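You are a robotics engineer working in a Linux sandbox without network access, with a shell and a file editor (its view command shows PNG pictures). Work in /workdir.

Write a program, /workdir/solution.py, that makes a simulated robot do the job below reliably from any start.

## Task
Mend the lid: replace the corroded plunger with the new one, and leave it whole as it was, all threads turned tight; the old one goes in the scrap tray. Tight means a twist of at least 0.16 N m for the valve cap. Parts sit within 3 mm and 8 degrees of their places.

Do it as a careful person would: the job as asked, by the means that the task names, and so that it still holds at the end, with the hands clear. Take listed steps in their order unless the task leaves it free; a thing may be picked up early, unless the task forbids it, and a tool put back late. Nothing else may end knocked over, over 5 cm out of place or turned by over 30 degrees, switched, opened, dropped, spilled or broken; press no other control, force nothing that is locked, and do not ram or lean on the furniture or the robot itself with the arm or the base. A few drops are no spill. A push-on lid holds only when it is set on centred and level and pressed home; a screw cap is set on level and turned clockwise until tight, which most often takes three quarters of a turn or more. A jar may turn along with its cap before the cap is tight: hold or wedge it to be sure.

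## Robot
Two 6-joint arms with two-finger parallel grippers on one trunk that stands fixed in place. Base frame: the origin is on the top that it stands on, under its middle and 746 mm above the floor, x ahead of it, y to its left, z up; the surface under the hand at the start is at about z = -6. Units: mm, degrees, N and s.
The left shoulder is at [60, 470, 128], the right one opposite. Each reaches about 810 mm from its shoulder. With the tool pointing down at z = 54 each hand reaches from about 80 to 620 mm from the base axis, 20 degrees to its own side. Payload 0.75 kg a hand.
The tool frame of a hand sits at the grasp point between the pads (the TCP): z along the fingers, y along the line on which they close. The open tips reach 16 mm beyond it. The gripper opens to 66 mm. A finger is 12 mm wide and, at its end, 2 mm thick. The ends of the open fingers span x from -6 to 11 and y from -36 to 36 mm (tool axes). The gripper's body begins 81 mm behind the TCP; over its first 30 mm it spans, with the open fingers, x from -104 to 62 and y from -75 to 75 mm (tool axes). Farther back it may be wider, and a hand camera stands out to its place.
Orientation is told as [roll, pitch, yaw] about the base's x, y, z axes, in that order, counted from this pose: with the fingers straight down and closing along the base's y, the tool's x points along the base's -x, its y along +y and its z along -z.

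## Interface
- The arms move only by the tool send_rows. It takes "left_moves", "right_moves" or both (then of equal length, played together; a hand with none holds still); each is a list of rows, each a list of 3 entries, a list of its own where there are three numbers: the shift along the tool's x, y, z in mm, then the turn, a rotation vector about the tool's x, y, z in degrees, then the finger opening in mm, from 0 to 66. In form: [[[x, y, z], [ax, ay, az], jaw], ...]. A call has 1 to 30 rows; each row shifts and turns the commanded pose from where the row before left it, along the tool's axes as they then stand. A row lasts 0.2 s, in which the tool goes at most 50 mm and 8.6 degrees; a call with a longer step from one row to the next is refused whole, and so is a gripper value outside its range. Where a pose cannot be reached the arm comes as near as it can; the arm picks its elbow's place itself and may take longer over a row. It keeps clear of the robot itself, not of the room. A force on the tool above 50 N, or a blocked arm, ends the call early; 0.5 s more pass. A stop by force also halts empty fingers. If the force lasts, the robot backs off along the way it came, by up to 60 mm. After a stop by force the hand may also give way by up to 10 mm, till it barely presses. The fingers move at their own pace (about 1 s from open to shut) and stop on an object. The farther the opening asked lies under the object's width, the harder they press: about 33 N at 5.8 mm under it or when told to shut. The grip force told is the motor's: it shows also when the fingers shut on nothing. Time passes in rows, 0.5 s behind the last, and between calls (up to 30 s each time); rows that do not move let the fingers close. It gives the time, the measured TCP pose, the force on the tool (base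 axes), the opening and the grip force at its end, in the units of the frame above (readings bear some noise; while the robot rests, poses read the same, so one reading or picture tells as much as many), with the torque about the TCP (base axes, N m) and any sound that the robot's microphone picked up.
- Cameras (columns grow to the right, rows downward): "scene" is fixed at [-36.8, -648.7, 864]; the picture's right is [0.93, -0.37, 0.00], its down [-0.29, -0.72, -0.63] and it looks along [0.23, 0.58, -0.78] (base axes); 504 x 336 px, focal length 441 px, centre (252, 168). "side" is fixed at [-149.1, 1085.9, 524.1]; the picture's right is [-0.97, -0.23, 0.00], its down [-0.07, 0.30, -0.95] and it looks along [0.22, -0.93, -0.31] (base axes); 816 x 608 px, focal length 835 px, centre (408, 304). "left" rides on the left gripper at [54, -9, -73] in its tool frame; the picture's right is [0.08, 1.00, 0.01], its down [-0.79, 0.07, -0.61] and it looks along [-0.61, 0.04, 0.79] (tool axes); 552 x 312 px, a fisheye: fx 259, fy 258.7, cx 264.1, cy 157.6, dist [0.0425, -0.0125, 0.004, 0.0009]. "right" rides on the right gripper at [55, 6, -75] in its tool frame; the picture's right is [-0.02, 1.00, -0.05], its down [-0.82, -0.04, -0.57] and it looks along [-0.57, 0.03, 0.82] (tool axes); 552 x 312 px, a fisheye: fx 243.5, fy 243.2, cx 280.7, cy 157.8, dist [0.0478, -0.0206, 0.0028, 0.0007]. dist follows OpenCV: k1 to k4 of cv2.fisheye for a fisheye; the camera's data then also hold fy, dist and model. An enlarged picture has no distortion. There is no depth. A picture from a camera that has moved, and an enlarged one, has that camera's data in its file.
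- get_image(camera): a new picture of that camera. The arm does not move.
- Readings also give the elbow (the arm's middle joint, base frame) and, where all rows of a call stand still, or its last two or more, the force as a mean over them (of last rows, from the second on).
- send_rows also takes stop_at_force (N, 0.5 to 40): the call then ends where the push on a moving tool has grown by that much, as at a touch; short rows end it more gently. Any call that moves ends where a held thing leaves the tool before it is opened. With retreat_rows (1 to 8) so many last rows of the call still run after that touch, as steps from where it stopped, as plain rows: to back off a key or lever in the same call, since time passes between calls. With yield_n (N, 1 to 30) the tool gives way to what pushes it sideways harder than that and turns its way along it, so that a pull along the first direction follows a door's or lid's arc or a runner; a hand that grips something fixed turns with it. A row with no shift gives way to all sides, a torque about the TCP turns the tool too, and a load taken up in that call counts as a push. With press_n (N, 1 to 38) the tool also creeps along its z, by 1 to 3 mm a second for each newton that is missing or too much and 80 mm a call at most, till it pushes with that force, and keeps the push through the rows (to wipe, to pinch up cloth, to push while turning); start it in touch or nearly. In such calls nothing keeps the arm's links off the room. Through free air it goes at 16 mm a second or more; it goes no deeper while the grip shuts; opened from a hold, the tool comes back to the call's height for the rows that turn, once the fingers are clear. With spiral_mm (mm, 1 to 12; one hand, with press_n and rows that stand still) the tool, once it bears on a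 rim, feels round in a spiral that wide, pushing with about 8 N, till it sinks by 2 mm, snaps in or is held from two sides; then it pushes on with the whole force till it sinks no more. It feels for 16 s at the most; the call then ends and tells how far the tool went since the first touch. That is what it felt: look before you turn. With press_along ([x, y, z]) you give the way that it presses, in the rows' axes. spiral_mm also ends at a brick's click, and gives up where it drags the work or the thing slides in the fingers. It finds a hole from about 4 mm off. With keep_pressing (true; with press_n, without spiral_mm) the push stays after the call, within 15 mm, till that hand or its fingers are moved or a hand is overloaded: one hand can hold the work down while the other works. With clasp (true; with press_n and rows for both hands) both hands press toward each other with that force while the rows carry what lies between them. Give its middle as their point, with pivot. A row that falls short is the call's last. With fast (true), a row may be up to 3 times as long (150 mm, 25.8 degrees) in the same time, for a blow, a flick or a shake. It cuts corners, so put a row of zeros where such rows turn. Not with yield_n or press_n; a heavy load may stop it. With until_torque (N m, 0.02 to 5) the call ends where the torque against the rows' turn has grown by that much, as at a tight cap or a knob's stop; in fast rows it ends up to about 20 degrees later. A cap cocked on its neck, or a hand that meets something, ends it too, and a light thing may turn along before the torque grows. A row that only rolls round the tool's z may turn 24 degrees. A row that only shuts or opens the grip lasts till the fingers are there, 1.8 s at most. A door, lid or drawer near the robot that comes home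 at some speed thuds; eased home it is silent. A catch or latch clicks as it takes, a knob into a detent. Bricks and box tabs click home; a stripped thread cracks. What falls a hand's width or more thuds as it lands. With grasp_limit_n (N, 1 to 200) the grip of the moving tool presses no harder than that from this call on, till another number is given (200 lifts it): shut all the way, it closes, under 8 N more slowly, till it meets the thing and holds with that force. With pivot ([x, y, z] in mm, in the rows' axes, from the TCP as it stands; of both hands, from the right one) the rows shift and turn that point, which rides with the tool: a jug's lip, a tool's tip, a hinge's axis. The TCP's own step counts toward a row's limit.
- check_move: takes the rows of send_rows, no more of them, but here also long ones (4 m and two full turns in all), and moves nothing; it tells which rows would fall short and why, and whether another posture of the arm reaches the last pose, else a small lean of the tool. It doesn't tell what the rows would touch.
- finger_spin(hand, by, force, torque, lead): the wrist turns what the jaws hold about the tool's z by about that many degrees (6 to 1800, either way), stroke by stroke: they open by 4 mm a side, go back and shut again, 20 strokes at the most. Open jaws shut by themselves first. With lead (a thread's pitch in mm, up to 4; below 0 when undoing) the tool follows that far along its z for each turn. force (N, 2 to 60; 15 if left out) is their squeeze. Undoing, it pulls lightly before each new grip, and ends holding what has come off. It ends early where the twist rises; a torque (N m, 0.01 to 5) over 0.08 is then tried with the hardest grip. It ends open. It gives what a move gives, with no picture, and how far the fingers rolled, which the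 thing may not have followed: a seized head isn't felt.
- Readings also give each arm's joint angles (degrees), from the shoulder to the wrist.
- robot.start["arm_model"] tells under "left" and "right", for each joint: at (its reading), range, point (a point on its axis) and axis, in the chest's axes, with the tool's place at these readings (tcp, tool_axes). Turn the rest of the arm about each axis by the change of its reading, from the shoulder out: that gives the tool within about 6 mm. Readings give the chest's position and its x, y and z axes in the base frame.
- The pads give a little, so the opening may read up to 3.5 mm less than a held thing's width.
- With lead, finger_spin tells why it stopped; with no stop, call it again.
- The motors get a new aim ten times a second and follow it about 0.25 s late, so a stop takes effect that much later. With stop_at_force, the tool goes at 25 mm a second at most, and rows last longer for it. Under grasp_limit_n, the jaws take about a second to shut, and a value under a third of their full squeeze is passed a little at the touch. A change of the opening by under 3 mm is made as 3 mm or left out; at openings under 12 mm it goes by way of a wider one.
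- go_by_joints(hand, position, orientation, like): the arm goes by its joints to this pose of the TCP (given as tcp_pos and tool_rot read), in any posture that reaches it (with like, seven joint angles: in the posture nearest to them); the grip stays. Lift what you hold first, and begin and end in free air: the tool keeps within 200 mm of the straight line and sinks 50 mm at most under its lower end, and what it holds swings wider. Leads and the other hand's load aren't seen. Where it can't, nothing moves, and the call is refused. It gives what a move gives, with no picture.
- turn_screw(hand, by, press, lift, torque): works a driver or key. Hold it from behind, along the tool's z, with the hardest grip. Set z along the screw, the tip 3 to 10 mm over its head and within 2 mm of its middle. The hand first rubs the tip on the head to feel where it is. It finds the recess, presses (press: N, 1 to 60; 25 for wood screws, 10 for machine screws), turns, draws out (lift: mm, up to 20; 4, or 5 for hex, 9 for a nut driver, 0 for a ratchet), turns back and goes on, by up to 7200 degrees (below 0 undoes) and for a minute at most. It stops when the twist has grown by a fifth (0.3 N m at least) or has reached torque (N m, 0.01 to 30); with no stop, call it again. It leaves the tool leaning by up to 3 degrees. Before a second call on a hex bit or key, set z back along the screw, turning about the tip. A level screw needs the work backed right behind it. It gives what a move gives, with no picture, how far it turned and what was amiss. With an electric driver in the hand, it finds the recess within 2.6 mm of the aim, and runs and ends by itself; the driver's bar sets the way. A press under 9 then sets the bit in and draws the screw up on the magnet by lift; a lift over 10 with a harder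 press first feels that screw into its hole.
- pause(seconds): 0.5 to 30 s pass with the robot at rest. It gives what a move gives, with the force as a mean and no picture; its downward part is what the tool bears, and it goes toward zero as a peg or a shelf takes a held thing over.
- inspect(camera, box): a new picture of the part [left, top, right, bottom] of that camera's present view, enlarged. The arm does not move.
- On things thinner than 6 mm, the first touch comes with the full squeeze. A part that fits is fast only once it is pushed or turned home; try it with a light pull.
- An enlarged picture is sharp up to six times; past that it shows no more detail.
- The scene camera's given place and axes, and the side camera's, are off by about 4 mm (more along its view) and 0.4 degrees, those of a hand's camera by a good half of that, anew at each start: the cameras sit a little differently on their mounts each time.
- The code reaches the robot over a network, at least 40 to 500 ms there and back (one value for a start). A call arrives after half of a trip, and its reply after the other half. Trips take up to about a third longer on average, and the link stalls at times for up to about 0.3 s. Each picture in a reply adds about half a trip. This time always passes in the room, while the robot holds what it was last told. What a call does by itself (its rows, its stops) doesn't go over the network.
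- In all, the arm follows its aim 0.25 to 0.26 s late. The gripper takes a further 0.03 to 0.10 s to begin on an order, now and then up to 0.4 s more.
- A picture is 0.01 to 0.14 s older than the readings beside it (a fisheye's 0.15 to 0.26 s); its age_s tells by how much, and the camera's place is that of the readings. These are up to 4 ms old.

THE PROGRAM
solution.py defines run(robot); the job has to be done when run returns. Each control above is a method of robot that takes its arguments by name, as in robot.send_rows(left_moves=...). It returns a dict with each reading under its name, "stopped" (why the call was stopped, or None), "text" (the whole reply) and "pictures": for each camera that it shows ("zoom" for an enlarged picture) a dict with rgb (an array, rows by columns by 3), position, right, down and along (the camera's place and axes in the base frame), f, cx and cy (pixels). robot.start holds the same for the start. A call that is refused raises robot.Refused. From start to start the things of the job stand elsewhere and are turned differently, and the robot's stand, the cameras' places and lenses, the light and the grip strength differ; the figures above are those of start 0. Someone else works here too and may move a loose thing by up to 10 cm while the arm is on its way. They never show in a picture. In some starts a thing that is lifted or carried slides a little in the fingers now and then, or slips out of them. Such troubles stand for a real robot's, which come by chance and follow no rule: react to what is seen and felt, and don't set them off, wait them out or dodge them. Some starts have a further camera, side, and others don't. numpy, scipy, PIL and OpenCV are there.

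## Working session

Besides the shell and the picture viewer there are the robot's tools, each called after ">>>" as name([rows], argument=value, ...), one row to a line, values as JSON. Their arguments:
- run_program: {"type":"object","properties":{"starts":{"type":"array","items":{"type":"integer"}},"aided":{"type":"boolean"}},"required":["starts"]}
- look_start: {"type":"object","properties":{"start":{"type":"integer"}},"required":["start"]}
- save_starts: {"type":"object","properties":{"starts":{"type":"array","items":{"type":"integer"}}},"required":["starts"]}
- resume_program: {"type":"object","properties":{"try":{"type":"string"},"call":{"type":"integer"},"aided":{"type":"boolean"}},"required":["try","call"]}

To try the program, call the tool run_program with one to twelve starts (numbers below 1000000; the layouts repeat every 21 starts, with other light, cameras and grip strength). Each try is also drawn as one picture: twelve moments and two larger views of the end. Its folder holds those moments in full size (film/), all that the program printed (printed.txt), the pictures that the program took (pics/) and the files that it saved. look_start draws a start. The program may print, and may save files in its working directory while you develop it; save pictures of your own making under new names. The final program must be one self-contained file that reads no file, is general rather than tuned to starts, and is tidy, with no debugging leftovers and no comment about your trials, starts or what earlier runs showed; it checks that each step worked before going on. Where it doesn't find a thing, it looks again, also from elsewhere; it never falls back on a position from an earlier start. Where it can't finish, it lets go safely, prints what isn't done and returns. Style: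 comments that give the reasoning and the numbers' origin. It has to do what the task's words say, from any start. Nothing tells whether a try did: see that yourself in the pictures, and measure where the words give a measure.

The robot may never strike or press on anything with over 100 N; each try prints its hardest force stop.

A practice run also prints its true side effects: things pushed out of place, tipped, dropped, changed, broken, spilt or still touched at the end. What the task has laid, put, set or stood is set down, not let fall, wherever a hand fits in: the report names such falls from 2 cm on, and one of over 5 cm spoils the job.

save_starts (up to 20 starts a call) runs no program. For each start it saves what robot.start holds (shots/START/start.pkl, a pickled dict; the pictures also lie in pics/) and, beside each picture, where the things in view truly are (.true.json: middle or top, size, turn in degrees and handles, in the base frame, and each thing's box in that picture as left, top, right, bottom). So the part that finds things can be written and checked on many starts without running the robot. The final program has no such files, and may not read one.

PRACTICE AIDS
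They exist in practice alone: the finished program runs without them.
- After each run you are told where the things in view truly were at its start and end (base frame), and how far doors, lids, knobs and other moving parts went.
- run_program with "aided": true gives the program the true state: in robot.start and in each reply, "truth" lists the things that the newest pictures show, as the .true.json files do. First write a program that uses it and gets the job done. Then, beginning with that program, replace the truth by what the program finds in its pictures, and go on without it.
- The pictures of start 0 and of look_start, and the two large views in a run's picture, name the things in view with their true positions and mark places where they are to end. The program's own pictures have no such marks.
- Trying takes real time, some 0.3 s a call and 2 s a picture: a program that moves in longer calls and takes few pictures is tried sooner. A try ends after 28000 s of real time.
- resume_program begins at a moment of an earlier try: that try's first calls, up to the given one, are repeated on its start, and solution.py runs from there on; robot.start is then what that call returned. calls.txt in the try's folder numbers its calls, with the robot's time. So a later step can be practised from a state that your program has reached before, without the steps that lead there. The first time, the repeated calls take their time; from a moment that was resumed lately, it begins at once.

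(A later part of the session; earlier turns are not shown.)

```bash
cd /workdir && cat src/30_view.py src/35_shapes.py src/40_hand.py
```

```text
class View:
    """One picture, with its camera's place in some frame."""

    def __init__(self, picture, eye=None, axes=None):
        self.rgb = picture["rgb"]
        self.eye = np.array(picture["position"] if eye is None else eye, float)
        self.axes = camera_axes(picture) if axes is None else axes
        self.focal = np.array([picture["f"], picture.get("fy", picture["f"])])
        self.centre = np.array([picture["cx"], picture["cy"]]) - 0.5   # pixels are counted by their middles
        self.bend = np.array(picture["dist"]) if picture.get("model") == "fisheye" else None
        self.size = np.array(self.rgb.shape[1::-1])
        self.clear = np.ones(self.rgb.shape[:2], np.uint8)             # 0 where the hand is in the way
        # On a log scale an edge is as strong in the shade as in the light; the 16 keeps grain down.
        self.tone = np.log(cv2.GaussianBlur(self.rgb.astype(np.float32), (0, 0), 0.9) + 16.0)

    def stretch(self, angle):
        return 1.0 + sum(k * angle ** (2 * i + 2) for i, k in enumerate(self.bend))

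    def project(self, points):
        local = (points - self.eye) @ self.axes
        if self.bend is None:
            flat = local[..., :2] / np.maximum(local[..., 2:], 1.0)
        else:
            angle = np.arctan2(norm(local[..., :2]), local[..., 2])
            flat = unit(local[..., :2]) * (angle * self.stretch(angle))[..., None]
        return self.centre + self.focal * flat

    def rays(self, pixels):
        flat = (pixels - self.centre) / self.focal
        if self.bend is not None:
            angle = norm(flat)
            for _ in range(8):
                angle = norm(flat) / self.stretch(angle)
            flat = unit(flat) * np.tan(np.minimum(angle, 1.5))[..., None]
        return unit(np.concatenate([flat, np.ones_like(flat[..., :1])], -1)) @ self.axes.T

    def on_level(self, pixels, height):
        rays = self.rays(pixels)
        return self.eye + rays * (height - self.eye[2]) / np.minimum(rays[..., 2:], -0.05)

    def pixels_per_mm(self, point):
        return self.focal[0] / norm(point - self.eye)

    def cells(self, pixels):
        """Rows and columns of these pixels, and whether each of them shows the room."""
        whole = np.rint(pixels).astype(np.int32)
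        inside = np.clip(whole, 3, self.size - 4)
        rows, columns = inside[..., 1], inside[..., 0]
        return rows, columns, (rows == whole[..., 1]) & (columns == whole[..., 0]) & (self.clear[rows, columns] > 0)

    def tones(self, points):
        """The tone that the picture has at these points, and whether it shows them."""
        rows, columns, seen = self.cells(self.project(points))
        return self.tone[rows, columns], seen

    def hide(self, points, margin=0.012):
        """Mark what lies behind the convex body of these points, and a margin in radians, as unseen."""
        hull = cv2.convexHull(np.rint(np.clip(self.project(points), -2e4, 2e4)).astype(np.int32))
        cv2.fillConvexPoly(self.clear, hull, 0)
        cv2.polylines(self.clear, [hull], True, 0, int(2 * margin * self.focal[0]) + 3)

    def normals(self, points, tangents):
        pixels = self.project(points)
        return pixels, unit(self.project(points + 0.1 * tangents) - pixels)[:, ::-1] * [1, -1]

    @cached_property
    def gradient(self):
        """The steepest colour channel's slope at each pixel, and the slope that mere grain gives."""
        dx, dy = (cv2.Sobel(self.tone, cv2.CV_32F, *order, scale=0.125) for order in ((1, 0), (0, 1)))
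        steepest = (dx * dx + dy * dy).argmax(2)[..., None]
        dx, dy = (np.take_along_axis(d, steepest, 2)[..., 0] for d in (dx, dy))
        return dx, dy, max(float(np.median(np.hypot(dx, dy)[self.clear > 0])), 0.004)

    @cached_property
    def distances(self):
        """For each of 12 directions, every pixel's distance from the nearest edge that runs that way."""
        dx, dy, grain = self.gradient
        gain = 100.0 / grain
        edges = cv2.Canny((dx * gain).astype(np.int16), (dy * gain).astype(np.int16), 250, 500, L2gradient=True) > 0
        angle = np.arctan2(dy, dx) * 12 / np.pi
        return np.array([cv2.distanceTransform((~edges | (abs((angle - k + 6) % 12 - 6) > 1.3)).astype(np.uint8),
                                               cv2.DIST_L2, 3) for k in range(12)])

    def match(self, points, tangents, shifts, slack):
        """For each shift of an outline, how much of it lies on edges of the picture: 0 to 1. slack is in pixels."""
        normals = self.normals(points + shifts.mean(0), tangents)[1]
        way = np.rint(np.arctan2(normals[:, 1], normals[:, 0]) * 12 / np.pi).astype(int) % 12
        rows, columns, seen = self.cells(self.project(points + shifts[:, None]))
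        near = np.maximum(0.0, 1.0 - (self.distances[way, rows, columns] / slack) ** 2)
        return (near * seen).sum(1) / np.maximum(seen.sum(1), 0.4 * len(points))

    def edges_near(self, points, tangents, reach):
        """The picture's edge across each outline point, within reach pixels: place, normal, and whether found."""
        pixels, normals = self.normals(points, tangents)
        steps = np.arange(-reach - 1.0, reach + 1.01, 0.25)
        across = (pixels[:, None] + steps[:, None] * normals[:, None]).astype(np.float32)
        tones = cv2.remap(self.tone, across[..., 0], across[..., 1], cv2.INTER_CUBIC, borderMode=cv2.BORDER_REPLICATE)
        slope = abs(tones[:, 6:] - tones[:, :-6]).max(2) / 1.5
        peak = slope[:, 1:-1] * (slope[:, 1:-1] >= np.maximum(slope[:, 2:], slope[:, :-2]))
        peak *= peak > 2.5 * self.gradient[2]
        chosen = (np.sqrt(peak) * np.exp(-(steps[4:-4] / reach) ** 2)).argmax(1)
        found = pixels + steps[4:-4][chosen, None] * normals
        return found, normals, (peak.max(1) > 0) & self.cells(found)[2]


def camera_axes(picture):
    return Rotation.from_matrix(np.array([picture[k] for k in ("right", "down", "along")]).T).as_matrix()


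class Shape:
    """A part made of upright turned pieces (x, [(radius, height), ...]), with the circles that show as edges."""

    def __init__(self, pieces, rings, lines=()):
        self.pieces = [(x, np.array(profile, float)) for x, profile in pieces]
        self.rings, self.lines = list(rings), list(lines)

    def __add__(self, other):
        return Shape(self.pieces + other.pieces, self.rings + other.rings, self.lines + other.lines)

    def moved(self, dx, dz):
        return Shape([(x + dx, profile + [0, dz]) for x, profile in self.pieces],
                     [(x + dx, r, z + dz) for x, r, z in self.rings])

    @cached_property
    def hull(self):
        around = heading(np.arange(0, 360, 20.0))
        return np.vstack([r * around + [x, 0, z] for x, profile in self.pieces for r, z in profile])

    def outline(self, eye):
        """Points and tangents of the edges that can be seen from eye, in the part's own frame."""
        points, tangents, lines = [], [], list(self.lines)
        for x, r, z in self.rings:
            angles = np.linspace(0, 360, int(14 * r ** 0.55), endpoint=False)
            points.append(r * heading(angles) + [x, 0, z])
            tangents.append(heading(angles + 90))
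        for x, profile in self.pieces:
            towards = eye[:2] - [x, 0]
            for (r0, z0), (r1, z1) in zip(profile, profile[1:]):
                if r0 == r1 and z1 - z0 > 6 and norm(towards) > r0:   # a wall shows where the view grazes it
                    for side in (-1, 1):
                        out = r0 * heading(bearing(towards) + side * np.degrees(np.arccos(r0 / norm(towards))))
                        lines.append((out + [x, 0, z0], out + [x, 0, z1]))
        for a, b in lines:
            count = int(norm(np.cross(b - a, unit(eye - a))) / 1.2)
            points.append(a + np.outer(np.arange(count) + 0.5, b - a) / max(count, 1))
            tangents.append(np.tile(unit(b - a), (count, 1)))
        points, tangents = np.vstack(points), np.vstack(tangents)
        seen = self.shows(points, eye)
        return points[seen], tangents[seen]

    def shows(self, points, eye):
        """Which of these points the part itself does not hide from eye."""
        sight = points[:, None] + unit(eye - points)[:, None] * np.geomspace(0.6, 70, 16)[:, None]
        seen = np.ones(len(points), bool)
        for x, profile in self.pieces:
            wall = np.interp(sight[..., 2], profile[:, 1], profile[:, 0], left=0, right=0)
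            seen &= (norm(sight[..., :2] - [x, 0]) > wall - 0.05).all(1)
        return seen


class Pose:
    """A shape at some place, turn and scale."""

    def __init__(self, shape, pos, rot, scale):
        self.shape, self.pos, self.rot, self.scale = shape, np.array(pos, float), rot, scale

    def at(self, local):
        return self.pos + self.scale * np.asarray(local, float) @ self.rot.T

    def outline(self, view):
        points, tangents = self.shape.outline((view.eye - self.pos) @ self.rot / self.scale)
        return self.at(points), tangents @ self.rot.T

    def nudged(self, shift, twist=(0, 0, 0), about=None):
        about, step = self.pos if about is None else about, turn(twist)
        return Pose(self.shape, about + step @ (self.pos - about) + shift, step @ self.rot, self.scale)

    def carried(self, pos, rot):
        """This pose, given in some frame, in the frame in which that one has the place pos and the axes rot."""
        return Pose(self.shape, pos + rot @ self.pos, rot @ self.rot, self.scale)

    def hull(self):
        return self.at(self.shape.hull)

    def middle(self):
        return self.at(UP * self.shape.hull[:, 2].max() / 2)

    def as_(self, shape):
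        return Pose(shape, self.pos, self.rot, self.scale)

    def slid(self, eye, ratio):
        """The pose that looks the same from eye but is larger and farther by this ratio."""
        return Pose(self.shape, eye + ratio * (self.pos - eye), self.rot, self.scale * ratio)

    def score(self, view, slack=2.0):
        return float(view.match(*self.outline(view), np.zeros((1, 3)), slack)[0])

    def search(self, view, shifts, step):
        """The best of these shifts, which lie step mm apart, as (score, pose)."""
        scores = view.match(*self.outline(view), shifts, max(1.5, 1.2 * step * view.pixels_per_mm(self.pos)))
        return float(scores.max()), self.nudged(shifts[scores.argmax()])

    def fit(self, view, spread, reach=(6, 4, 3, 2, 2)):
        """Pull the outline onto the picture's edges. spread tells how far (3 x mm, 3 x degrees) it may be off."""
        pose, moved, spread = self, np.zeros(6), np.maximum(spread, 1e-3)
        for pixels in reach:
            points, tangents = pose.outline(view)
            found, normals, good = view.edges_near(points, tangents, pixels)
            points, found, normals = points[good], found[good], normals[good]
            lever, here = np.radians(points - pose.pos), view.project(points)
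            ways = list(np.eye(3)) + [np.cross(axis, lever) for axis in np.eye(3)]
            slopes = np.stack([((view.project(points + 0.01 * w) - here) * normals).sum(1) / 0.01 for w in ways], 1)
            miss, step = ((found - here) * normals).sum(1), np.zeros(6)
            for _ in range(6):   # Cauchy weights let stray edges go
                weighted = slopes.T / (1.0 + ((miss - slopes @ step) / (0.3 * pixels)) ** 2)
                step = np.linalg.solve(weighted @ slopes + np.diag(spread ** -2.0),
                                       weighted @ miss - moved / spread ** 2)
            pose, moved = pose.nudged(step[:3], step[3:]), moved + step
        return pose


def finger(side, opening, back):
    """The four corners of a finger's cross-section, back mm behind its tip, in the tool's axes.
    The numbers are a fit of straight edges to pictures of the fingers."""
    front, rear = 8.57 + 0.2 * back, -1.24 - 0.348 * back
    inner, outer = opening / 2 + 0.093 * back, opening / 2 + 1.3 + 0.447 * back
    return np.array([[x, side * y, TIP - back] for x, y in ((front, outer), (front, inner), (rear, inner), (rear, outer))])


def finger_edges(opening):
    ends = [(finger(side, opening, 0), finger(side, opening, 28)) for side in (-1, 1)]
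    return Shape([], [], [line for tip, back in ends
                          for line in ((tip[0], back[0]), (tip[1], tip[2]), (tip[2], back[2]))])


def hand_balls(opening):
    """Balls (x, y, z, radius) in the tool's axes that cover the fingers, their rails, the bracket, camera and wrist."""
    half = [(3 - 0.07 * back, opening / 2 + 1 + 0.27 * back, TIP - back, 4 + 0.2 * back) for back in (4, 14, 28, 50, 75)]
    half += [(0, 55, -95, 22), (-80, 14, -102, 26), (52, 0, -80, 12), (0, 0, -125, 32), (0, 0, -165, 32), (0, 0, -205, 40)]
    return np.vstack([half, np.array(half) * [1, -1, 1, 1]])


# The parts as measured in close pictures, for a lid 150 mm across; all of them scale with the lid.
# Heights count from each part's foot, and the lid's x points from its middle to the valve.
PLUNGER = Shape([(0, [(3, 0), (4.5, 3), (4.5, 14), (7, 14.01), (7, 26), (6, 27)])],
                [(0, 3, 0), (0, 4.5, 5.6), (0, 7, 14), (0, 7, 26), (0, 6, 27)])
CAP = Shape([(0, [(13, 0), (13, 12), (13.75, 12.01), (13.75, 30), (12, 33)])],
            [(0, 8.3, 0), (0, 13, 0), (0, 12, 33), (0, 1.8, 33)])
RIM = Shape([], [(0, 75.2, 4)])
VALVE_X, SEAT_TOP, NUT_TOP = 36.0, 40.0, 25.0
NUT = 13.6 * heading(np.arange(30.0, 400.0, 60.0)) + [VALVE_X, 0, NUT_TOP]
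LID = RIM + Shape([(0, [(75.2, 0), (75.2, 4), (66, 10), (52, 15.5), (36, 19), (0, 21)]),        # dome
                   (0, [(11, 21), (11, 25)]),                                                   # boss
                   (-36, [(11, 29), (11, 43), (9, 45.8)]),                                      # vent weight
                   (VALVE_X, [(11.7, 19), (11.7, NUT_TOP), (8, 25.01), (8, 39), (7, SEAT_TOP)])],  # seat
                  [(0, 11, 25), (0, 6.9, 25), (-36, 9, 45.8)], zip(NUT, NUT[1:]))
SEAT_MOUTH = Shape([], [(VALVE_X, 7.1, SEAT_TOP), (VALVE_X, 5.8, SEAT_TOP)])

# Weights of the log tones of red, green and blue that bring out each colour.
BRASS, VERDIGRIS, RED = (0.0, 1.0, -1.0), (-1.0, 1.0, 0.0), (1.0, -1.0, 0.0)
VALVE, TABLE, TRAY, HELD, LOST = "on the valve", "on the table", "in the scrap tray", "in a hand", "not found"


class Part:
    """A loose part. On the valve its foot enters at the height mouth, and comes to rest at the height home."""

    def __init__(self, name, shape, tint, mouth, home, place):
        self.name, self.shape, self.tint = name, shape, np.array(tint, np.float32)
        self.mouth, self.home, self.place = mouth, home, place
        self.radius, self.height = shape.pieces[0][1].max(0)
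        self.top = Shape(shape.pieces, [ring for ring in shape.rings if ring[2] == self.height])
        self.rise = 0.0                         # how far it stands above its home
        self.opening = 2 * self.radius + 28.0   # of the fingers that come to take it
        self.pose = None                        # where it was last seen off the valve
        self.vain = []                          # where a closer look did not find it

    def tcp_for(self, pose, yaw, lean):
        """Where the TCP goes to take the part 6 mm from its top, or from its foot if that is up. The fingertips
        then reach nearly one radius beyond that point, which is as far as they can when it lies on the table."""
        point = pose.at(UP * (6.0 if pose.rot[2, 2] < -0.7 else self.height - 6.0))
        return point - tool_axes(yaw, lean) @ [2.5 + 0.06 * lean, 0.0, TIP + 2.0 - self.radius * pose.scale]


def enlarge(robot, camera, view, point, radius):
    """An enlarged picture of what lies within radius of a point, as far as the camera's field goes."""
    point = np.asarray(point, float)
    half = int(min(view.focal[0] * np.arctan(radius / norm(point - view.eye)), view.size[1] / 2))
    middle = np.clip(view.project(point), half, view.size - half).astype(int)
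    return robot.inspect(camera=camera, box=np.r_[middle - half, middle + half].tolist())["pictures"]["zoom"]


class FixedCamera:
    def __init__(self, robot, name):
        self.robot, self.name, self.whole = robot, name, View(robot.start["pictures"][name])

    def look(self, point=None, radius=None):
        if point is None:
            return View(self.robot.get_image(camera=self.name)["pictures"][self.name])
        return View(enlarge(self.robot, self.name, self.whole, point, radius))


def round_trunk(point):
    """The nearest point at which the gripper, 110 wide at its bracket, can turn freely beside the trunk's pole."""
    pole = np.array([-30.0, 0.0, point[2]])   # it leans back: this is where it is at the gripper's height
    return pole + unit(point - pole) * max(norm(point - pole), 155.0)


class Hand(Arm):
    """An arm with its camera, and with what it holds."""

    def __init__(self, robot, hand):
        super().__init__(robot, hand)
        self.lens = robot.start["pictures"][hand]
        self.eye_told = self.rot_read.T @ (self.lens["position"] - self.pos)
        self.eye_axes = self.rot_read.T @ camera_axes(self.lens)
        self.eye = self.eye_told         # in the tool's axes; find_eye() puts it right
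        self.level = MIDDLE[2]           # the table's height as this arm reads it
        self.trued = False               # whether skew, eye and level have been measured
        self.held = None                 # the held part's pose in the tool's axes

    def snap(self, point=None, radius=None):
        """A picture: the whole fisheye, or enlarged round a point that is given in the tool's axes."""
        if point is None:
            return self.robot.get_image(camera=self.hand)["pictures"][self.hand]
        return enlarge(self.robot, self.hand, View(self.lens, self.eye, self.eye_axes), point, radius)

    def find_eye(self):
        """The camera sits some millimetres off its given place: measure it against the open fingers."""
        view = View(self.snap([3, 0, 10], 48), self.eye_told, self.eye_axes)
        fingers = Pose(finger_edges(self.width), np.zeros(3), np.eye(3), 1.0)
        fingers = fingers.search(view, grid((9, 1), (8, 1), (10, 2)), 1.0)[1].fit(view, [3, 3, 3, 0, 0, 0])
        dbg('eye', fingers.pos, fingers.score(view), pic=(view, fingers))
        if fingers.score(view) > 0.5:
            self.eye = self.eye_told - fingers.pos

    def view_from(self, picture, pos, rot):
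        """The picture as taken with the tool at pos and rot, with the fingers blanked out."""
        view = View(picture, pos + rot @ self.eye, rot @ self.eye_axes)
        for side in (-1, 1):
            view.hide(pos + np.vstack([finger(side, self.width, back) for back in (0, 70)]) @ rot.T)
        return view

    def view_of(self, picture):
        read = camera_axes(picture) @ self.eye_axes.T   # a picture tells the tool's pose finer than the readings do
        pos, rot = picture["position"] - read @ self.eye_told, self.correction(self.q) @ read
        view = self.view_from(picture, pos, rot)
        if self.held:
            view.hide(self.held.carried(pos, rot).hull())
        return view

    def look(self, point=None, radius=None):
        return self.view_of(self.snap(None if point is None else (point - self.pos) @ self.rot, radius))

    def over(self, pos):
        """The point above pos from which a held part (34 below the TCP) passes over the lid (62 high)."""
        return pos * FLAT + max(pos[2], self.level + 108.0) * UP

    def before(self, pos, back=120.0):
        """A point over the way from the shoulder to pos."""
        return self.over(pos - back * heading(self.azimuth(pos)))

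    def drawn_in(self, pos):
        """The point nearest to pos, at its height, that the upright tool reaches."""
        out = pos + self.WRIST * UP - self.shoulder
        return pos - unit(out * FLAT) * max(norm(out * FLAT) - np.sqrt((self.REACH - 8) ** 2 - out[2] ** 2), 0.0)

    def serves(self, pos, yaw=None, lean=0.0, bank=0.0):
        return self.reaches(self.over(pos), yaw, lean, bank) and (not lean and not bank or (
            self.reaches(pos, yaw, lean, bank) and self.reaches(self.drawn_in(self.over(pos)), yaw)))

    def travel(self, pos, yaw, lean=0.0, bank=0.0):
        """Go up, across with the tool upright and clear of the trunk, and down to pos."""
        pos, now, then = np.array(pos, float), (self.yaw, self.lean, self.bank), (yaw, lean, bank)
        if norm((pos - self.pos) * FLAT) > 25 or abs(wrap(np.subtract(now, then))).max() > 17:
            leave, arrive = self.drawn_in(self.over(self.pos)), self.drawn_in(self.over(pos))
            legs = [(self.over(self.pos), now, None), (leave, (self.yaw, 0.0, 0.0), None),
                    (round_trunk(leave), (self.yaw, 0.0, 0.0), None), (round_trunk(arrive), (yaw, 0.0, 0.0), round_trunk),
                    (arrive, (yaw, 0.0, 0.0), None), (self.over(pos), then, None)]
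            last = self.pos
            for point, attitude, detour in legs:
                if norm(point - last) > 3 or attitude != (self.yaw, self.lean, self.bank):
                    self.glide(point, *attitude, detour=detour)
                    last = point
        self.glide(pos, *then, step=15.0)

    def park(self):
        """Beside the arm's own foot, out of the other arm's way and high over the pot."""
        pos = np.array([240.0, -420.0 * self.sign, 250.0])
        if norm(self.pos - pos) > 20:
            back = np.minimum(self.pos, [200.0, np.inf, np.inf])   # first away from the leaflet
            self.travel(self.drawn_in(self.over(back)), self.yaw)
            self.travel(pos, 0.0)

    def grip(self, pose):
        """Shut the fingers on the part that stands at pose."""
        self.fingers(0.0)
        self.held = pose.carried(-self.pos @ self.rot, self.rot.T)
        across = np.ptp(self.held.hull()[:, 1])
        dbg('grip', self.width, across, self.held.pos, self.held.rot[:, 2])
        if not 0.4 * across < self.width < across + 3:
            raise Trouble("the fingers missed the part")
        if abs(self.held.rot[1, 2]) < 0.7:   # the flat pads centre a round part and turn it into their plane
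            axis, middle = self.held.rot[:, 2], self.held.middle()
            self.held = self.held.nudged([0, -middle[1], 0], np.degrees(np.cross(axis, unit(axis * [1, 0, 1]))), middle)

    def check_load(self):
        """See how the part now sits in the fingers: it may have slid or swung between the pads."""
        if self.width < 4:
            raise Trouble("the part slipped out of the fingers")
        middle = self.held.middle()
        view = self.view_from(self.snap(middle, 32), np.zeros(3), np.eye(3))
        found = []
        for swing in range(-30, 31, 6):
            score, pose = self.held.nudged(0, [0, swing, 0], middle).search(view, grid((6, 0.6), (1.2, 0.6), (8, 0.8)), 0.5)
            found.append((score - 0.003 * abs(swing) - 0.01 * norm(pose.middle() - middle), pose))
        pose = best(found)[1].fit(view, [1, 1, 1, 1, 2, 0])
        dbg('load', self.held.pos, '->', pose.pos, np.degrees(pose.rot[:2, 2]), round(pose.score(view, 3), 2), np.round([f[0] for f in found], 2), pic=(view, pose))
        if pose.score(view, 3) > 0.3:
            self.held = pose

    def release(self):
        self.fingers(min(self.width + 18.0, OPEN))
        self.held = None
```

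```bash
cd /workdir && cat src/45_find.py src/50_bench.py
```

```text
def peaks(scores, places, apart, count):
    """Indices of the best places, no two of them nearer than apart."""
    scores, found = scores.copy(), []
    while len(found) < count and scores.max() > 0:
        found.append(scores.argmax())
        scores[norm(places - places[found[-1]]) < apart] = 0
    return found


def rims(view, scale):
    """Places on the table where the picture shows a circle like the lid's rim, the likeliest first."""
    shifts = grid((HALF[0], 4), (HALF[1], 4), (0, 1))
    poses = [Pose(RIM, MIDDLE, np.eye(3), scale * ratio) for ratio in (0.9, 0.95, 1.0, 1.05, 1.1)]
    slack = np.maximum(2.0, 5 * view.pixels_per_mm(MIDDLE + shifts))[:, None]
    scores = np.array([view.match(*(part[::3] for part in pose.outline(view)), shifts, slack) for pose in poses])
    found = [poses[scores[:, i].argmax()].nudged(shifts[i]) for i in peaks(scores.max(0), shifts, 50, 3)]
    return [pose.slid(view.eye, scale / pose.scale) for pose in found]


def fittings(lid):
    """The lid without its rim and boss: the edges that tell how it is turned."""
    return lid.as_(Shape(lid.shape.pieces, [ring for ring in lid.shape.rings if ring[0]], lid.shape.lines))


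def turned_to_fit(view, lid):
    """The lid turned about its axis till its fittings lie best on the picture's edges."""
    turned = [lid.nudged(0, yaw * lid.rot[:, 2]) for yaw in range(0, 360, 3)]
    return max(turned, key=lambda pose: fittings(pose).score(view, 2.5 * view.pixels_per_mm(lid.pos)))


def blobs(view, part, middle, half):
    """Points within half (x, y) of middle where a patch of the part's size and tint stands out."""
    points = middle + lattice((half[0], 2), (half[1], 2), (0, 1))
    tones, seen = view.tones(points)
    if seen.sum() < 100:
        return []
    tint = tones @ part.tint
    tint = np.clip(128 + 100 * np.where(seen, tint - np.median(tint[seen]), 0), 0, 255).astype(np.uint8)
    excess = np.clip((tint.astype(np.float32) - cv2.medianBlur(tint, 4 * int(part.radius) + 1)) / 100, 0, 0.4)
    small, large = (cv2.GaussianBlur(excess, (0, 0), k * part.radius) for k in (0.35, 1.2))
    scores, points = (seen * (small - 1.3 * large - 0.02)).ravel(), points.reshape(-1, 3)
    return points[peaks(scores, points, 25, 4)]


def tinted(view, pose, tint):
    """How well the pose's silhouette, and not its surroundings, has the tint: up to 1."""
    pixels = view.project(pose.hull())
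    middle, ways = (pixels.min(0) + pixels.max(0)) / 2, heading(np.arange(0, 360, 10.0))[:, :2]
    with np.errstate(divide="ignore"):
        edge = (((pixels - middle) @ ways.T).max(0) / np.maximum(ways @ ways.T, 0.0)).min(1)[:, None] * ways
    rows, columns, seen = view.cells(middle + np.array([0.3, 0.5, 0.65, 0.8, 1.3, 1.5, 1.9, 2.2])[:, None, None] * edge)
    if seen[:4].mean() < 0.7 or not seen[6:].any():
        return 0.0
    tones = view.tone[rows, columns] @ tint
    share = np.clip((tones - np.median(tones[6:][seen[6:]])) / 0.1 - 0.4, 0, 1) * seen
    glare = view.rgb[rows, columns].max(-1) > 240        # a highlight has no colour: it counts half
    return float(np.maximum(share, 0.5 * glare)[:4].mean() - np.maximum(share, 0.5 * glare)[4:6].mean())


def sight(view, part, scale, middle, half):
    """What may be the part, on its foot, head or side on the level of middle, as a list of (score, pose)."""
    centre = UP * part.height / 2 * scale
    ways = [(np.eye(3), centre[2]), (turn([180, 0, 0]), centre[2])]
    ways += [(turn(yaw * UP) @ turn([0, 90, 0]), part.radius * scale) for yaw in range(0, 360, 15)]
    step, sightings = part.radius / 6, []
    for point in blobs(view, part, middle + centre, half):
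        poses = [Pose(part.shape, view.on_level(view.project(point), middle[2] + up) - rot @ centre, rot, scale)
                 for rot, up in ways]
        found = [pose.search(view, grid((7 * step, step), (7 * step, step), (0, 1)), step) for pose in poses]
        fine, fitted = max(1.0, 0.4 * view.pixels_per_mm(point)), []
        for _, pose in found[:2] + sorted(found[2:], key=lambda pair: -pair[0])[:3]:
            pose = pose.fit(view, [3, 3, 0.5, 0, 0, 10], fine * np.array([3, 2, 1.5]))
            fitted.append((pose.score(view, 1.6 * fine) * tinted(view, pose, part.tint), pose))
        sightings.append(best(fitted))
    return sightings


def tray_in(view, level, lid):
    """The middle of the red tray, as far as the picture shows it, or None."""
    points = MIDDLE * FLAT + (level + 12) * UP + lattice((HALF[0], 3), (HALF[1], 3), (0, 1))   # at half its height
    view.hide(lid.hull())   # it mirrors the tray, and its brass looks reddish
    tones, seen = view.tones(points)
    red = seen & (tones @ RED > 0.37)   # log(red / green) is up to 0.2 on a brown table, and from 0.5 on the tray
    mask = cv2.morphologyEx(red.astype(np.uint8), cv2.MORPH_OPEN, np.ones((2, 2)))
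    for contour in sorted(cv2.findContours(mask, cv2.RETR_EXTERNAL, cv2.CHAIN_APPROX_NONE)[0], key=len, reverse=True):
        inside = cv2.fillConvexPoly(np.zeros_like(mask), cv2.convexHull(contour), 1) > 0
        if 3000 < 9 * inside.sum() < 20000:   # it covers about 11000 square mm
            return points[inside].mean(0) - 12 * UP
    return None


def distance_to(mask):
    return cv2.distanceTransform((~mask).astype(np.uint8), cv2.DIST_L2, 5)


class Table:
    """A map of where the table is bare, and of the room that this leaves for a hand."""

    CELL = 3.0

    def __init__(self):
        self.points = MIDDLE * FLAT + lattice((HALF[0] + 60, self.CELL), (HALF[1] + 60, self.CELL), (0, 1))
        self.bare = np.zeros(self.points.shape[:2], bool)
        self.to_thing = self.to_bare = self.to_tall = np.zeros(self.bare.shape)

    def see(self, view, level, without=None):
        """Take in a picture: bare table has the table's colour and no edges. A close picture of a part
        overrules what was known, and that part (without) does not count as being in the way."""
        points = self.points + level * UP
        rows, columns, seen = view.cells(view.project(points))
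        seen &= unit(view.eye - points)[..., 2] > 0.35
        inner = seen & (abs(points - MIDDLE)[..., :2] < (150, 340)).all(-1)
        sample = seen & self.bare if (seen & self.bare).sum() > 200 else inner
        if not sample.any():
            return
        off = cv2.medianBlur(view.tone, 3)[rows, columns]
        off -= np.median(off[sample], 0)
        edge = cv2.dilate(np.hypot(*view.gradient[:2]), np.ones((2, 2)))[rows, columns]
        light = off.mean(-1)
        bare = (np.ptp(off, axis=-1) < 0.2) & (-0.7 < light) & (light < 0.45) & (edge < 0.03 + 2 * np.median(edge[sample]))
        if without is None:
            self.bare |= bare & seen
        else:
            view.hide(without.hull(), 0.04)
            bare |= ~view.tones(points)[1]
            self.bare = np.where(seen & (norm(points - without.pos) < 90), bare, self.bare | bare & seen)
        self.bare = cv2.medianBlur(self.bare.astype(np.uint8), 3) > 0
        self.to_thing, self.to_bare = distance_to(~self.bare) * self.CELL, distance_to(self.bare) * self.CELL
        # What is broad and lies round the work is taken to be tall: the leaflet, the pot, the arms' feet.
        outer = (self.points[..., 0] > 320) | (abs(self.points[..., 1]) > 410)
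        self.to_tall = distance_to(outer & (self.to_bare > 35)) * self.CELL - 35

    def at(self, points):
        """The map's indices for these points."""
        cells = np.rint((points - self.points[0, 0])[..., :2] / self.CELL).astype(int)
        return tuple(np.clip(cells, 0, np.array(self.bare.shape) - 1).T)


class Bench:
    """What is known of the things on the table, and how to learn more."""

    def __init__(self, robot):
        self.hands = [Hand(robot, "left"), Hand(robot, "right")]
        self.hands[0].other, self.hands[1].other = self.hands[::-1]
        self.hand = None                 # the one at work; the other is parked or holds the lid
        self.cameras = [FixedCamera(robot, name) for name in ("scene", "side") if name in robot.start["pictures"]]
        self.table, self.lid, self.tray = Table(), None, None
        # A plunger's head, 14 above its foot and 13 high, rests on the seat, and the cap goes over that head.
        self.cap = Part("valve cap", CAP, BRASS, SEAT_TOP + 13, NUT_TOP + 0.5, VALVE)
        self.old = Part("corroded plunger", PLUNGER, VERDIGRIS, SEAT_TOP, SEAT_TOP - 14, VALVE)
        self.new = Part("new plunger", PLUNGER, BRASS, SEAT_TOP, SEAT_TOP - 14, LOST)
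        self.parts = [self.cap, self.old, self.new]

    def valve(self, height=SEAT_TOP):
        return self.lid.at([VALVE_X, 0, height])

    def on_valve(self, part):
        return Pose(part.shape, self.valve(part.home + part.rise), self.lid.rot, self.lid.scale)

    def lid_shape(self):
        """The lid with the outermost part that is on its valve."""
        for part in self.parts:
            if part.place == VALVE:
                return LID + part.top.moved(VALVE_X, part.home + part.rise)
        return LID + SEAT_MOUTH

    def hand_for(self, *points):
        """The hand that reaches the first point, and if it can be the others too; of two such, the nearer one."""
        return min(self.hands, key=lambda hand: ([not hand.serves(p) for p in points], norm(points[0] - hand.shoulder)))

    def use(self, hand):
        self.hand = hand
        hand.other.park()
        if not hand.trued:
            self.true_up(hand)
        return hand

    def lookouts(self):
        """Cameras to search with, one after the other: the fixed ones, then each hand's from several places."""
        for hand in sorted(self.hands, key=lambda hand: -abs(hand.pos[1])):
            hand.park()
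        yield from self.cameras
        for hand in self.hands:
            for side, yaw in ((290, 0), (140, 0), (0, 0), (0, 180), (140, 180), (290, 180)):
                hand.travel([190.0 if yaw else 140.0, -side * hand.sign, 210.0], yaw)
                yield hand
            hand.park()

    def lid_from(self, camera, view):
        """The lid, if this camera's whole view shows it and an enlarged picture bears that out."""
        for rim in rims(view, self.lid.scale if self.lid else 1.0):
            close = camera.look(rim.pos + 15 * UP, 110)
            rim = best(rim.nudged(farther * (rim.pos - close.eye)).search(close, grid((10, 1), (10, 1), (0, 1)), 2.0)
                       for farther in np.linspace(-0.06, 0.06, 7))[1]
            rim = rim.fit(close, [100, 100, 100, 2, 2, 0], (12, 9, 6, 4, 3))
            lid = turned_to_fit(close, rim.as_(self.lid_shape())).fit(close, [20, 20, 20, 2, 2, 5])
            dbg('lid_from', lid.as_(RIM).score(close), fittings(lid).score(close), lid.pos, lid.scale, pic=(close, lid))
            if lid.as_(RIM).score(close) * fittings(lid).score(close) > 0.2 and lid.rot[2, 2] > 0.98:
                return lid
        return None

    def find_lid(self):
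        for camera in self.lookouts():
            view = camera.look()
            self.table.see(view, MIDDLE[2])
            lid = self.lid_from(camera, view)
            if lid:   # size and distance look alike, but it has to lie on the table
                lid = lid.slid(view.eye, (MIDDLE[2] - view.eye[2]) / (lid.pos[2] - view.eye[2]))
                self.lid = Pose(LID, lid.pos, turn(bearing(lid.rot[:, 0]) * UP), (self.lid or lid).scale)
                return
        raise Trouble("no camera shows the lid")

    def view_lid(self, hand, back=90.0, height=230.0):
        """Look at the whole lid from this far back along the arm; it need not be just where it was thought to be."""
        for attempt in range(2):
            if attempt:
                self.find_lid()
                for other in self.hands:
                    other.park()
            yaw = hand.azimuth(self.lid.pos)
            pos = self.lid.pos * FLAT - back * heading(yaw) + height * UP
            pos[0] = np.clip(pos[0], 140.0, 250.0)   # between the trunk and the leaflet
            hand.travel(hand.drawn_in(pos + 15 * UP) - 15 * UP, yaw)
            whole = hand.snap()
            lid = self.lid_from(hand, hand.view_of(whole))
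            if lid:
                self.lid = lid
                return whole
        raise Trouble(f"the {hand.hand} hand's camera does not show the lid")

    def true_up(self, hand):
        """Measure the wrist's skew and the lid's size: from two places, the lid has to look level and unmoved."""
        shots = []
        for back, height in ((90.0, 230.0), (20.0, 115.0)):
            whole = self.view_lid(hand, back, height)
            shots.append((hand.q, hand.pos, hand.rot_read, whole,
                          self.lid.carried(-hand.pos @ hand.rot - hand.eye, hand.rot.T)))
        hand.find_eye()
        doubt = 0.004 if hand.other.trued else 0.03   # in the size known so far

        def lids(guess):
            hand.skew = guess[:3]
            return [seen.slid(0.0, guess[3]).nudged(hand.eye).carried(pos, hand.correction(q) @ read)
                    for q, pos, read, _, seen in shots]

        def misfit(guess):   # each term over its scatter: 0.3 degrees of tilt, 0.5 mm, 3 degrees of roll
            far, near = lids(guess)
            return np.r_[far.rot[:2, 2] / 0.005, near.rot[:2, 2] / 0.005, (far.pos - near.pos) / 0.5,
                         guess[2] / 3.0, (guess[3] - 1.0) / doubt]

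        self.lid = lids(least_squares(misfit, np.r_[hand.skew, 1.0]).x)[1]
        hand.level, hand.trued = self.lid.pos[2], True
        self.table.see(hand.view_of(shots[0][3]), hand.level)
        dbg('trued', hand.hand, hand.skew, self.lid.scale * 150, self.lid.pos, truth=True)

    def watch_rim(self, tilt=0.3):
        """The lid's rim as the working hand's camera shows it from near the valve: (view, pose)."""
        view = self.hand.look(self.lid.at([VALVE_X / 2, 0, 20]), 100)
        rim = Pose(RIM, self.lid.pos * FLAT + self.hand.level * UP, turn(bearing(self.lid.rot[:, 0]) * UP), self.lid.scale)
        rim = rim.search(view, grid((36, 2), (36, 2), (0, 1)), 2.0)[1].fit(view, [3, 3, 3, tilt, tilt, 0], (8, 6, 4, 3, 2))
        dbg('rim', rim.score(view), rim.pos, np.degrees(rim.rot[:2, 2]), pic=(view, rim), quiet=True)
        if rim.score(view) < 0.4:
            raise LidMoved("the lid is not where it was")
        return view, rim

    def fit_lid(self, view, rim, part):
        """Find how the lid is turned on this rim, and how high the part stands on it. Returns how well that fits."""
        lid, found = turned_to_fit(view, rim.as_(self.lid_shape())), []
        for part.rise in np.arange(-0.7, 8.0, 0.7) if part.place == VALVE else [0.0]:
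            pose = lid.as_(self.lid_shape()).fit(view, [3, 3, 3, 0.3, 0.3, 3], (5, 3, 2, 2))
            found.append((fittings(pose).score(view) * pose.score(view), (pose, part.rise)))
        lid, part.rise = best(found)[1]
        score = fittings(lid).score(view)
        self.lid = lid if score > 0.3 else rim
        dbg('lid', rim.score(view), score, 'valve', lid.at([VALVE_X, 0, SEAT_TOP]), 'yaw %.1f' % bearing(lid.rot[:, 0]), 'rise %.1f' % part.rise, pic=(view, lid), truth=True)
        return score

    def watch_lid(self):
        if self.fit_lid(*self.watch_rim(), self.cap) < 0.3:
            raise LidMoved("the valve does not look as it should")

    def find_tray(self):
        for camera in self.lookouts():
            self.tray = tray_in(camera.look(), MIDDLE[2], self.lid.as_(self.lid_shape()))
            dbg('tray', self.tray)
            if self.tray is not None:
                return
        raise Trouble("no camera shows the scrap tray")

    def may_be(self, part, pose):
        """Whether a sighting can be the part: on the table or in the tray, and not something else that is known."""
        point = pose.middle()
        others = [other.pose.middle() for other in self.parts if other is not part and other.place == TABLE]
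        if any(norm((point - other) * FLAT) < 20 for other in others + part.vain):
            return False
        if norm((point - self.lid.pos) * FLAT) < 65 * self.lid.scale:
            return False
        return point[0] < 280 or self.table.to_bare[self.table.at(point)] < 15   # not a drawing on the leaflet

    def find(self, part):
        """Search the whole table. The part is a few pixels wide, so each view is gone through in enlarged tiles."""
        tiles, doubtful = MIDDLE + grid((130, 130), (300, 150), (0, 1)), []
        for camera in self.lookouts():
            whole = camera.look()
            self.table.see(whole, MIDDLE[2])
            cells = MIDDLE + grid((HALF[0] - 25, 20), (HALF[1] - 60, 20), (0, 1))
            cells, found = cells[whole.tones(cells)[1]], []
            for _ in range(8):
                if len(cells) > 10:
                    view = camera.look(max(tiles, key=lambda tile: (norm(cells - tile) < 150).sum()), 150)
                    cells = cells[~np.all([view.tones(cells + way)[1] for way in 25 * heading(np.arange(0, 360, 90))], 0)]
                    found += [pair for pair in sight(view, part, self.lid.scale, MIDDLE, HALF) if self.may_be(part, pair[1])]
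                    if best(found)[0] > 0.55:
                        break
            closer = []
            for score, pose in sorted(found, key=lambda pair: -pair[0])[:3]:
                if score > 0.25 and best(closer)[0] < 0.5:
                    view = camera.look(pose.middle(), 50)
                    closer += sight(view, part, self.lid.scale, pose.middle() * FLAT + MIDDLE * UP, (40, 40))
                    dbg('find', part.name, round(score, 2), pose.pos, [round(c[0], 2) for c in closer], pic=(view, best(closer)[1]))
            doubtful += [pair for pair in closer if self.may_be(part, pair[1])]
            if best(doubtful)[0] > 0.42:
                break
        score, part.pose = best(doubtful)
        if score < 0.3:
            part.vain = []
            raise Trouble(f"no camera shows the {part.name}")
        part.place = TABLE

    def spot(self, part, floor=0.0):
        """Measure the part's pose on the table with the working hand's camera, from close by."""
        hand, point = self.hand, part.pose.middle()
        view = hand.look(point, 50)
        score, pose = best(sight(view, part, self.lid.scale, point * FLAT + (hand.level + floor) * UP, (50, 50)))
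        dbg('spot', part.name, round(score, 2), pose and pose.middle(), pose and pose.rot[:, 2], 'level %.1f' % hand.level, pic=(view, pose), truth=True)
        if score < 0.27:
            part.place = LOST
            part.vain.append(point)
            raise Trouble(f"the {part.name} is not where it was")
        part.pose = pose

    def crowding(self, part, pos, *attitude):
        """How cramped a hand is that comes in this pose for the part, or (None) to hold the lid: 0 where it has room."""
        balls = hand_balls(part.opening if part else 0.0)
        points, radii = pos + balls[:, :3] @ tool_axes(*attitude).T, balls[:, 3]
        heights, cells, scale = points[:, 2] - radii - self.lid.pos[2], self.table.at(points), self.lid.scale
        low = np.maximum(self.table.to_thing[cells] - self.table.to_bare[cells] - radii, heights - 25)   # as the tray
        if part:
            known = [(self.lid.pos, 75 * scale, 12), (self.lid.pos, 50 * scale, 62)]
        else:   # only the vent weight, which sits loose, has to be kept clear of
            known = [(self.lid.at([-VALVE_X, 0, 0]), 20 * scale, 52)]
            low[norm((points - self.lid.pos) * FLAT) < 90 * scale] = np.inf
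        known += [(other.pose.middle(), other.height / 2 + 5, other.height + 3)
                  for other in self.parts if other is not part and other.place == TABLE]
        for middle, radius, top in known:
            low = np.minimum(low, np.maximum(norm((points - middle) * FLAT) - radius - radii, heights - top))
        # The trunk, measured in pictures: a foot in three steps, then a pole that leans back.
        axis = np.outer(np.maximum(points[:, 2] - 125, 0), [-0.42, 0, 0])
        trunk = norm((points - axis) * FLAT) - np.interp(heights, [55, 60, 75, 80, 125, 135], [55, 42, 42, 33, 33, 20])
        tall = np.minimum(trunk, self.table.to_tall[cells]) - radii
        return 2.0 * max(0.0, 5.0 - low.min()) + 2.0 * max(0.0, 15.0 - tall.min()) + 8.0 * max(0.0, 3.0 - tall.min())
```

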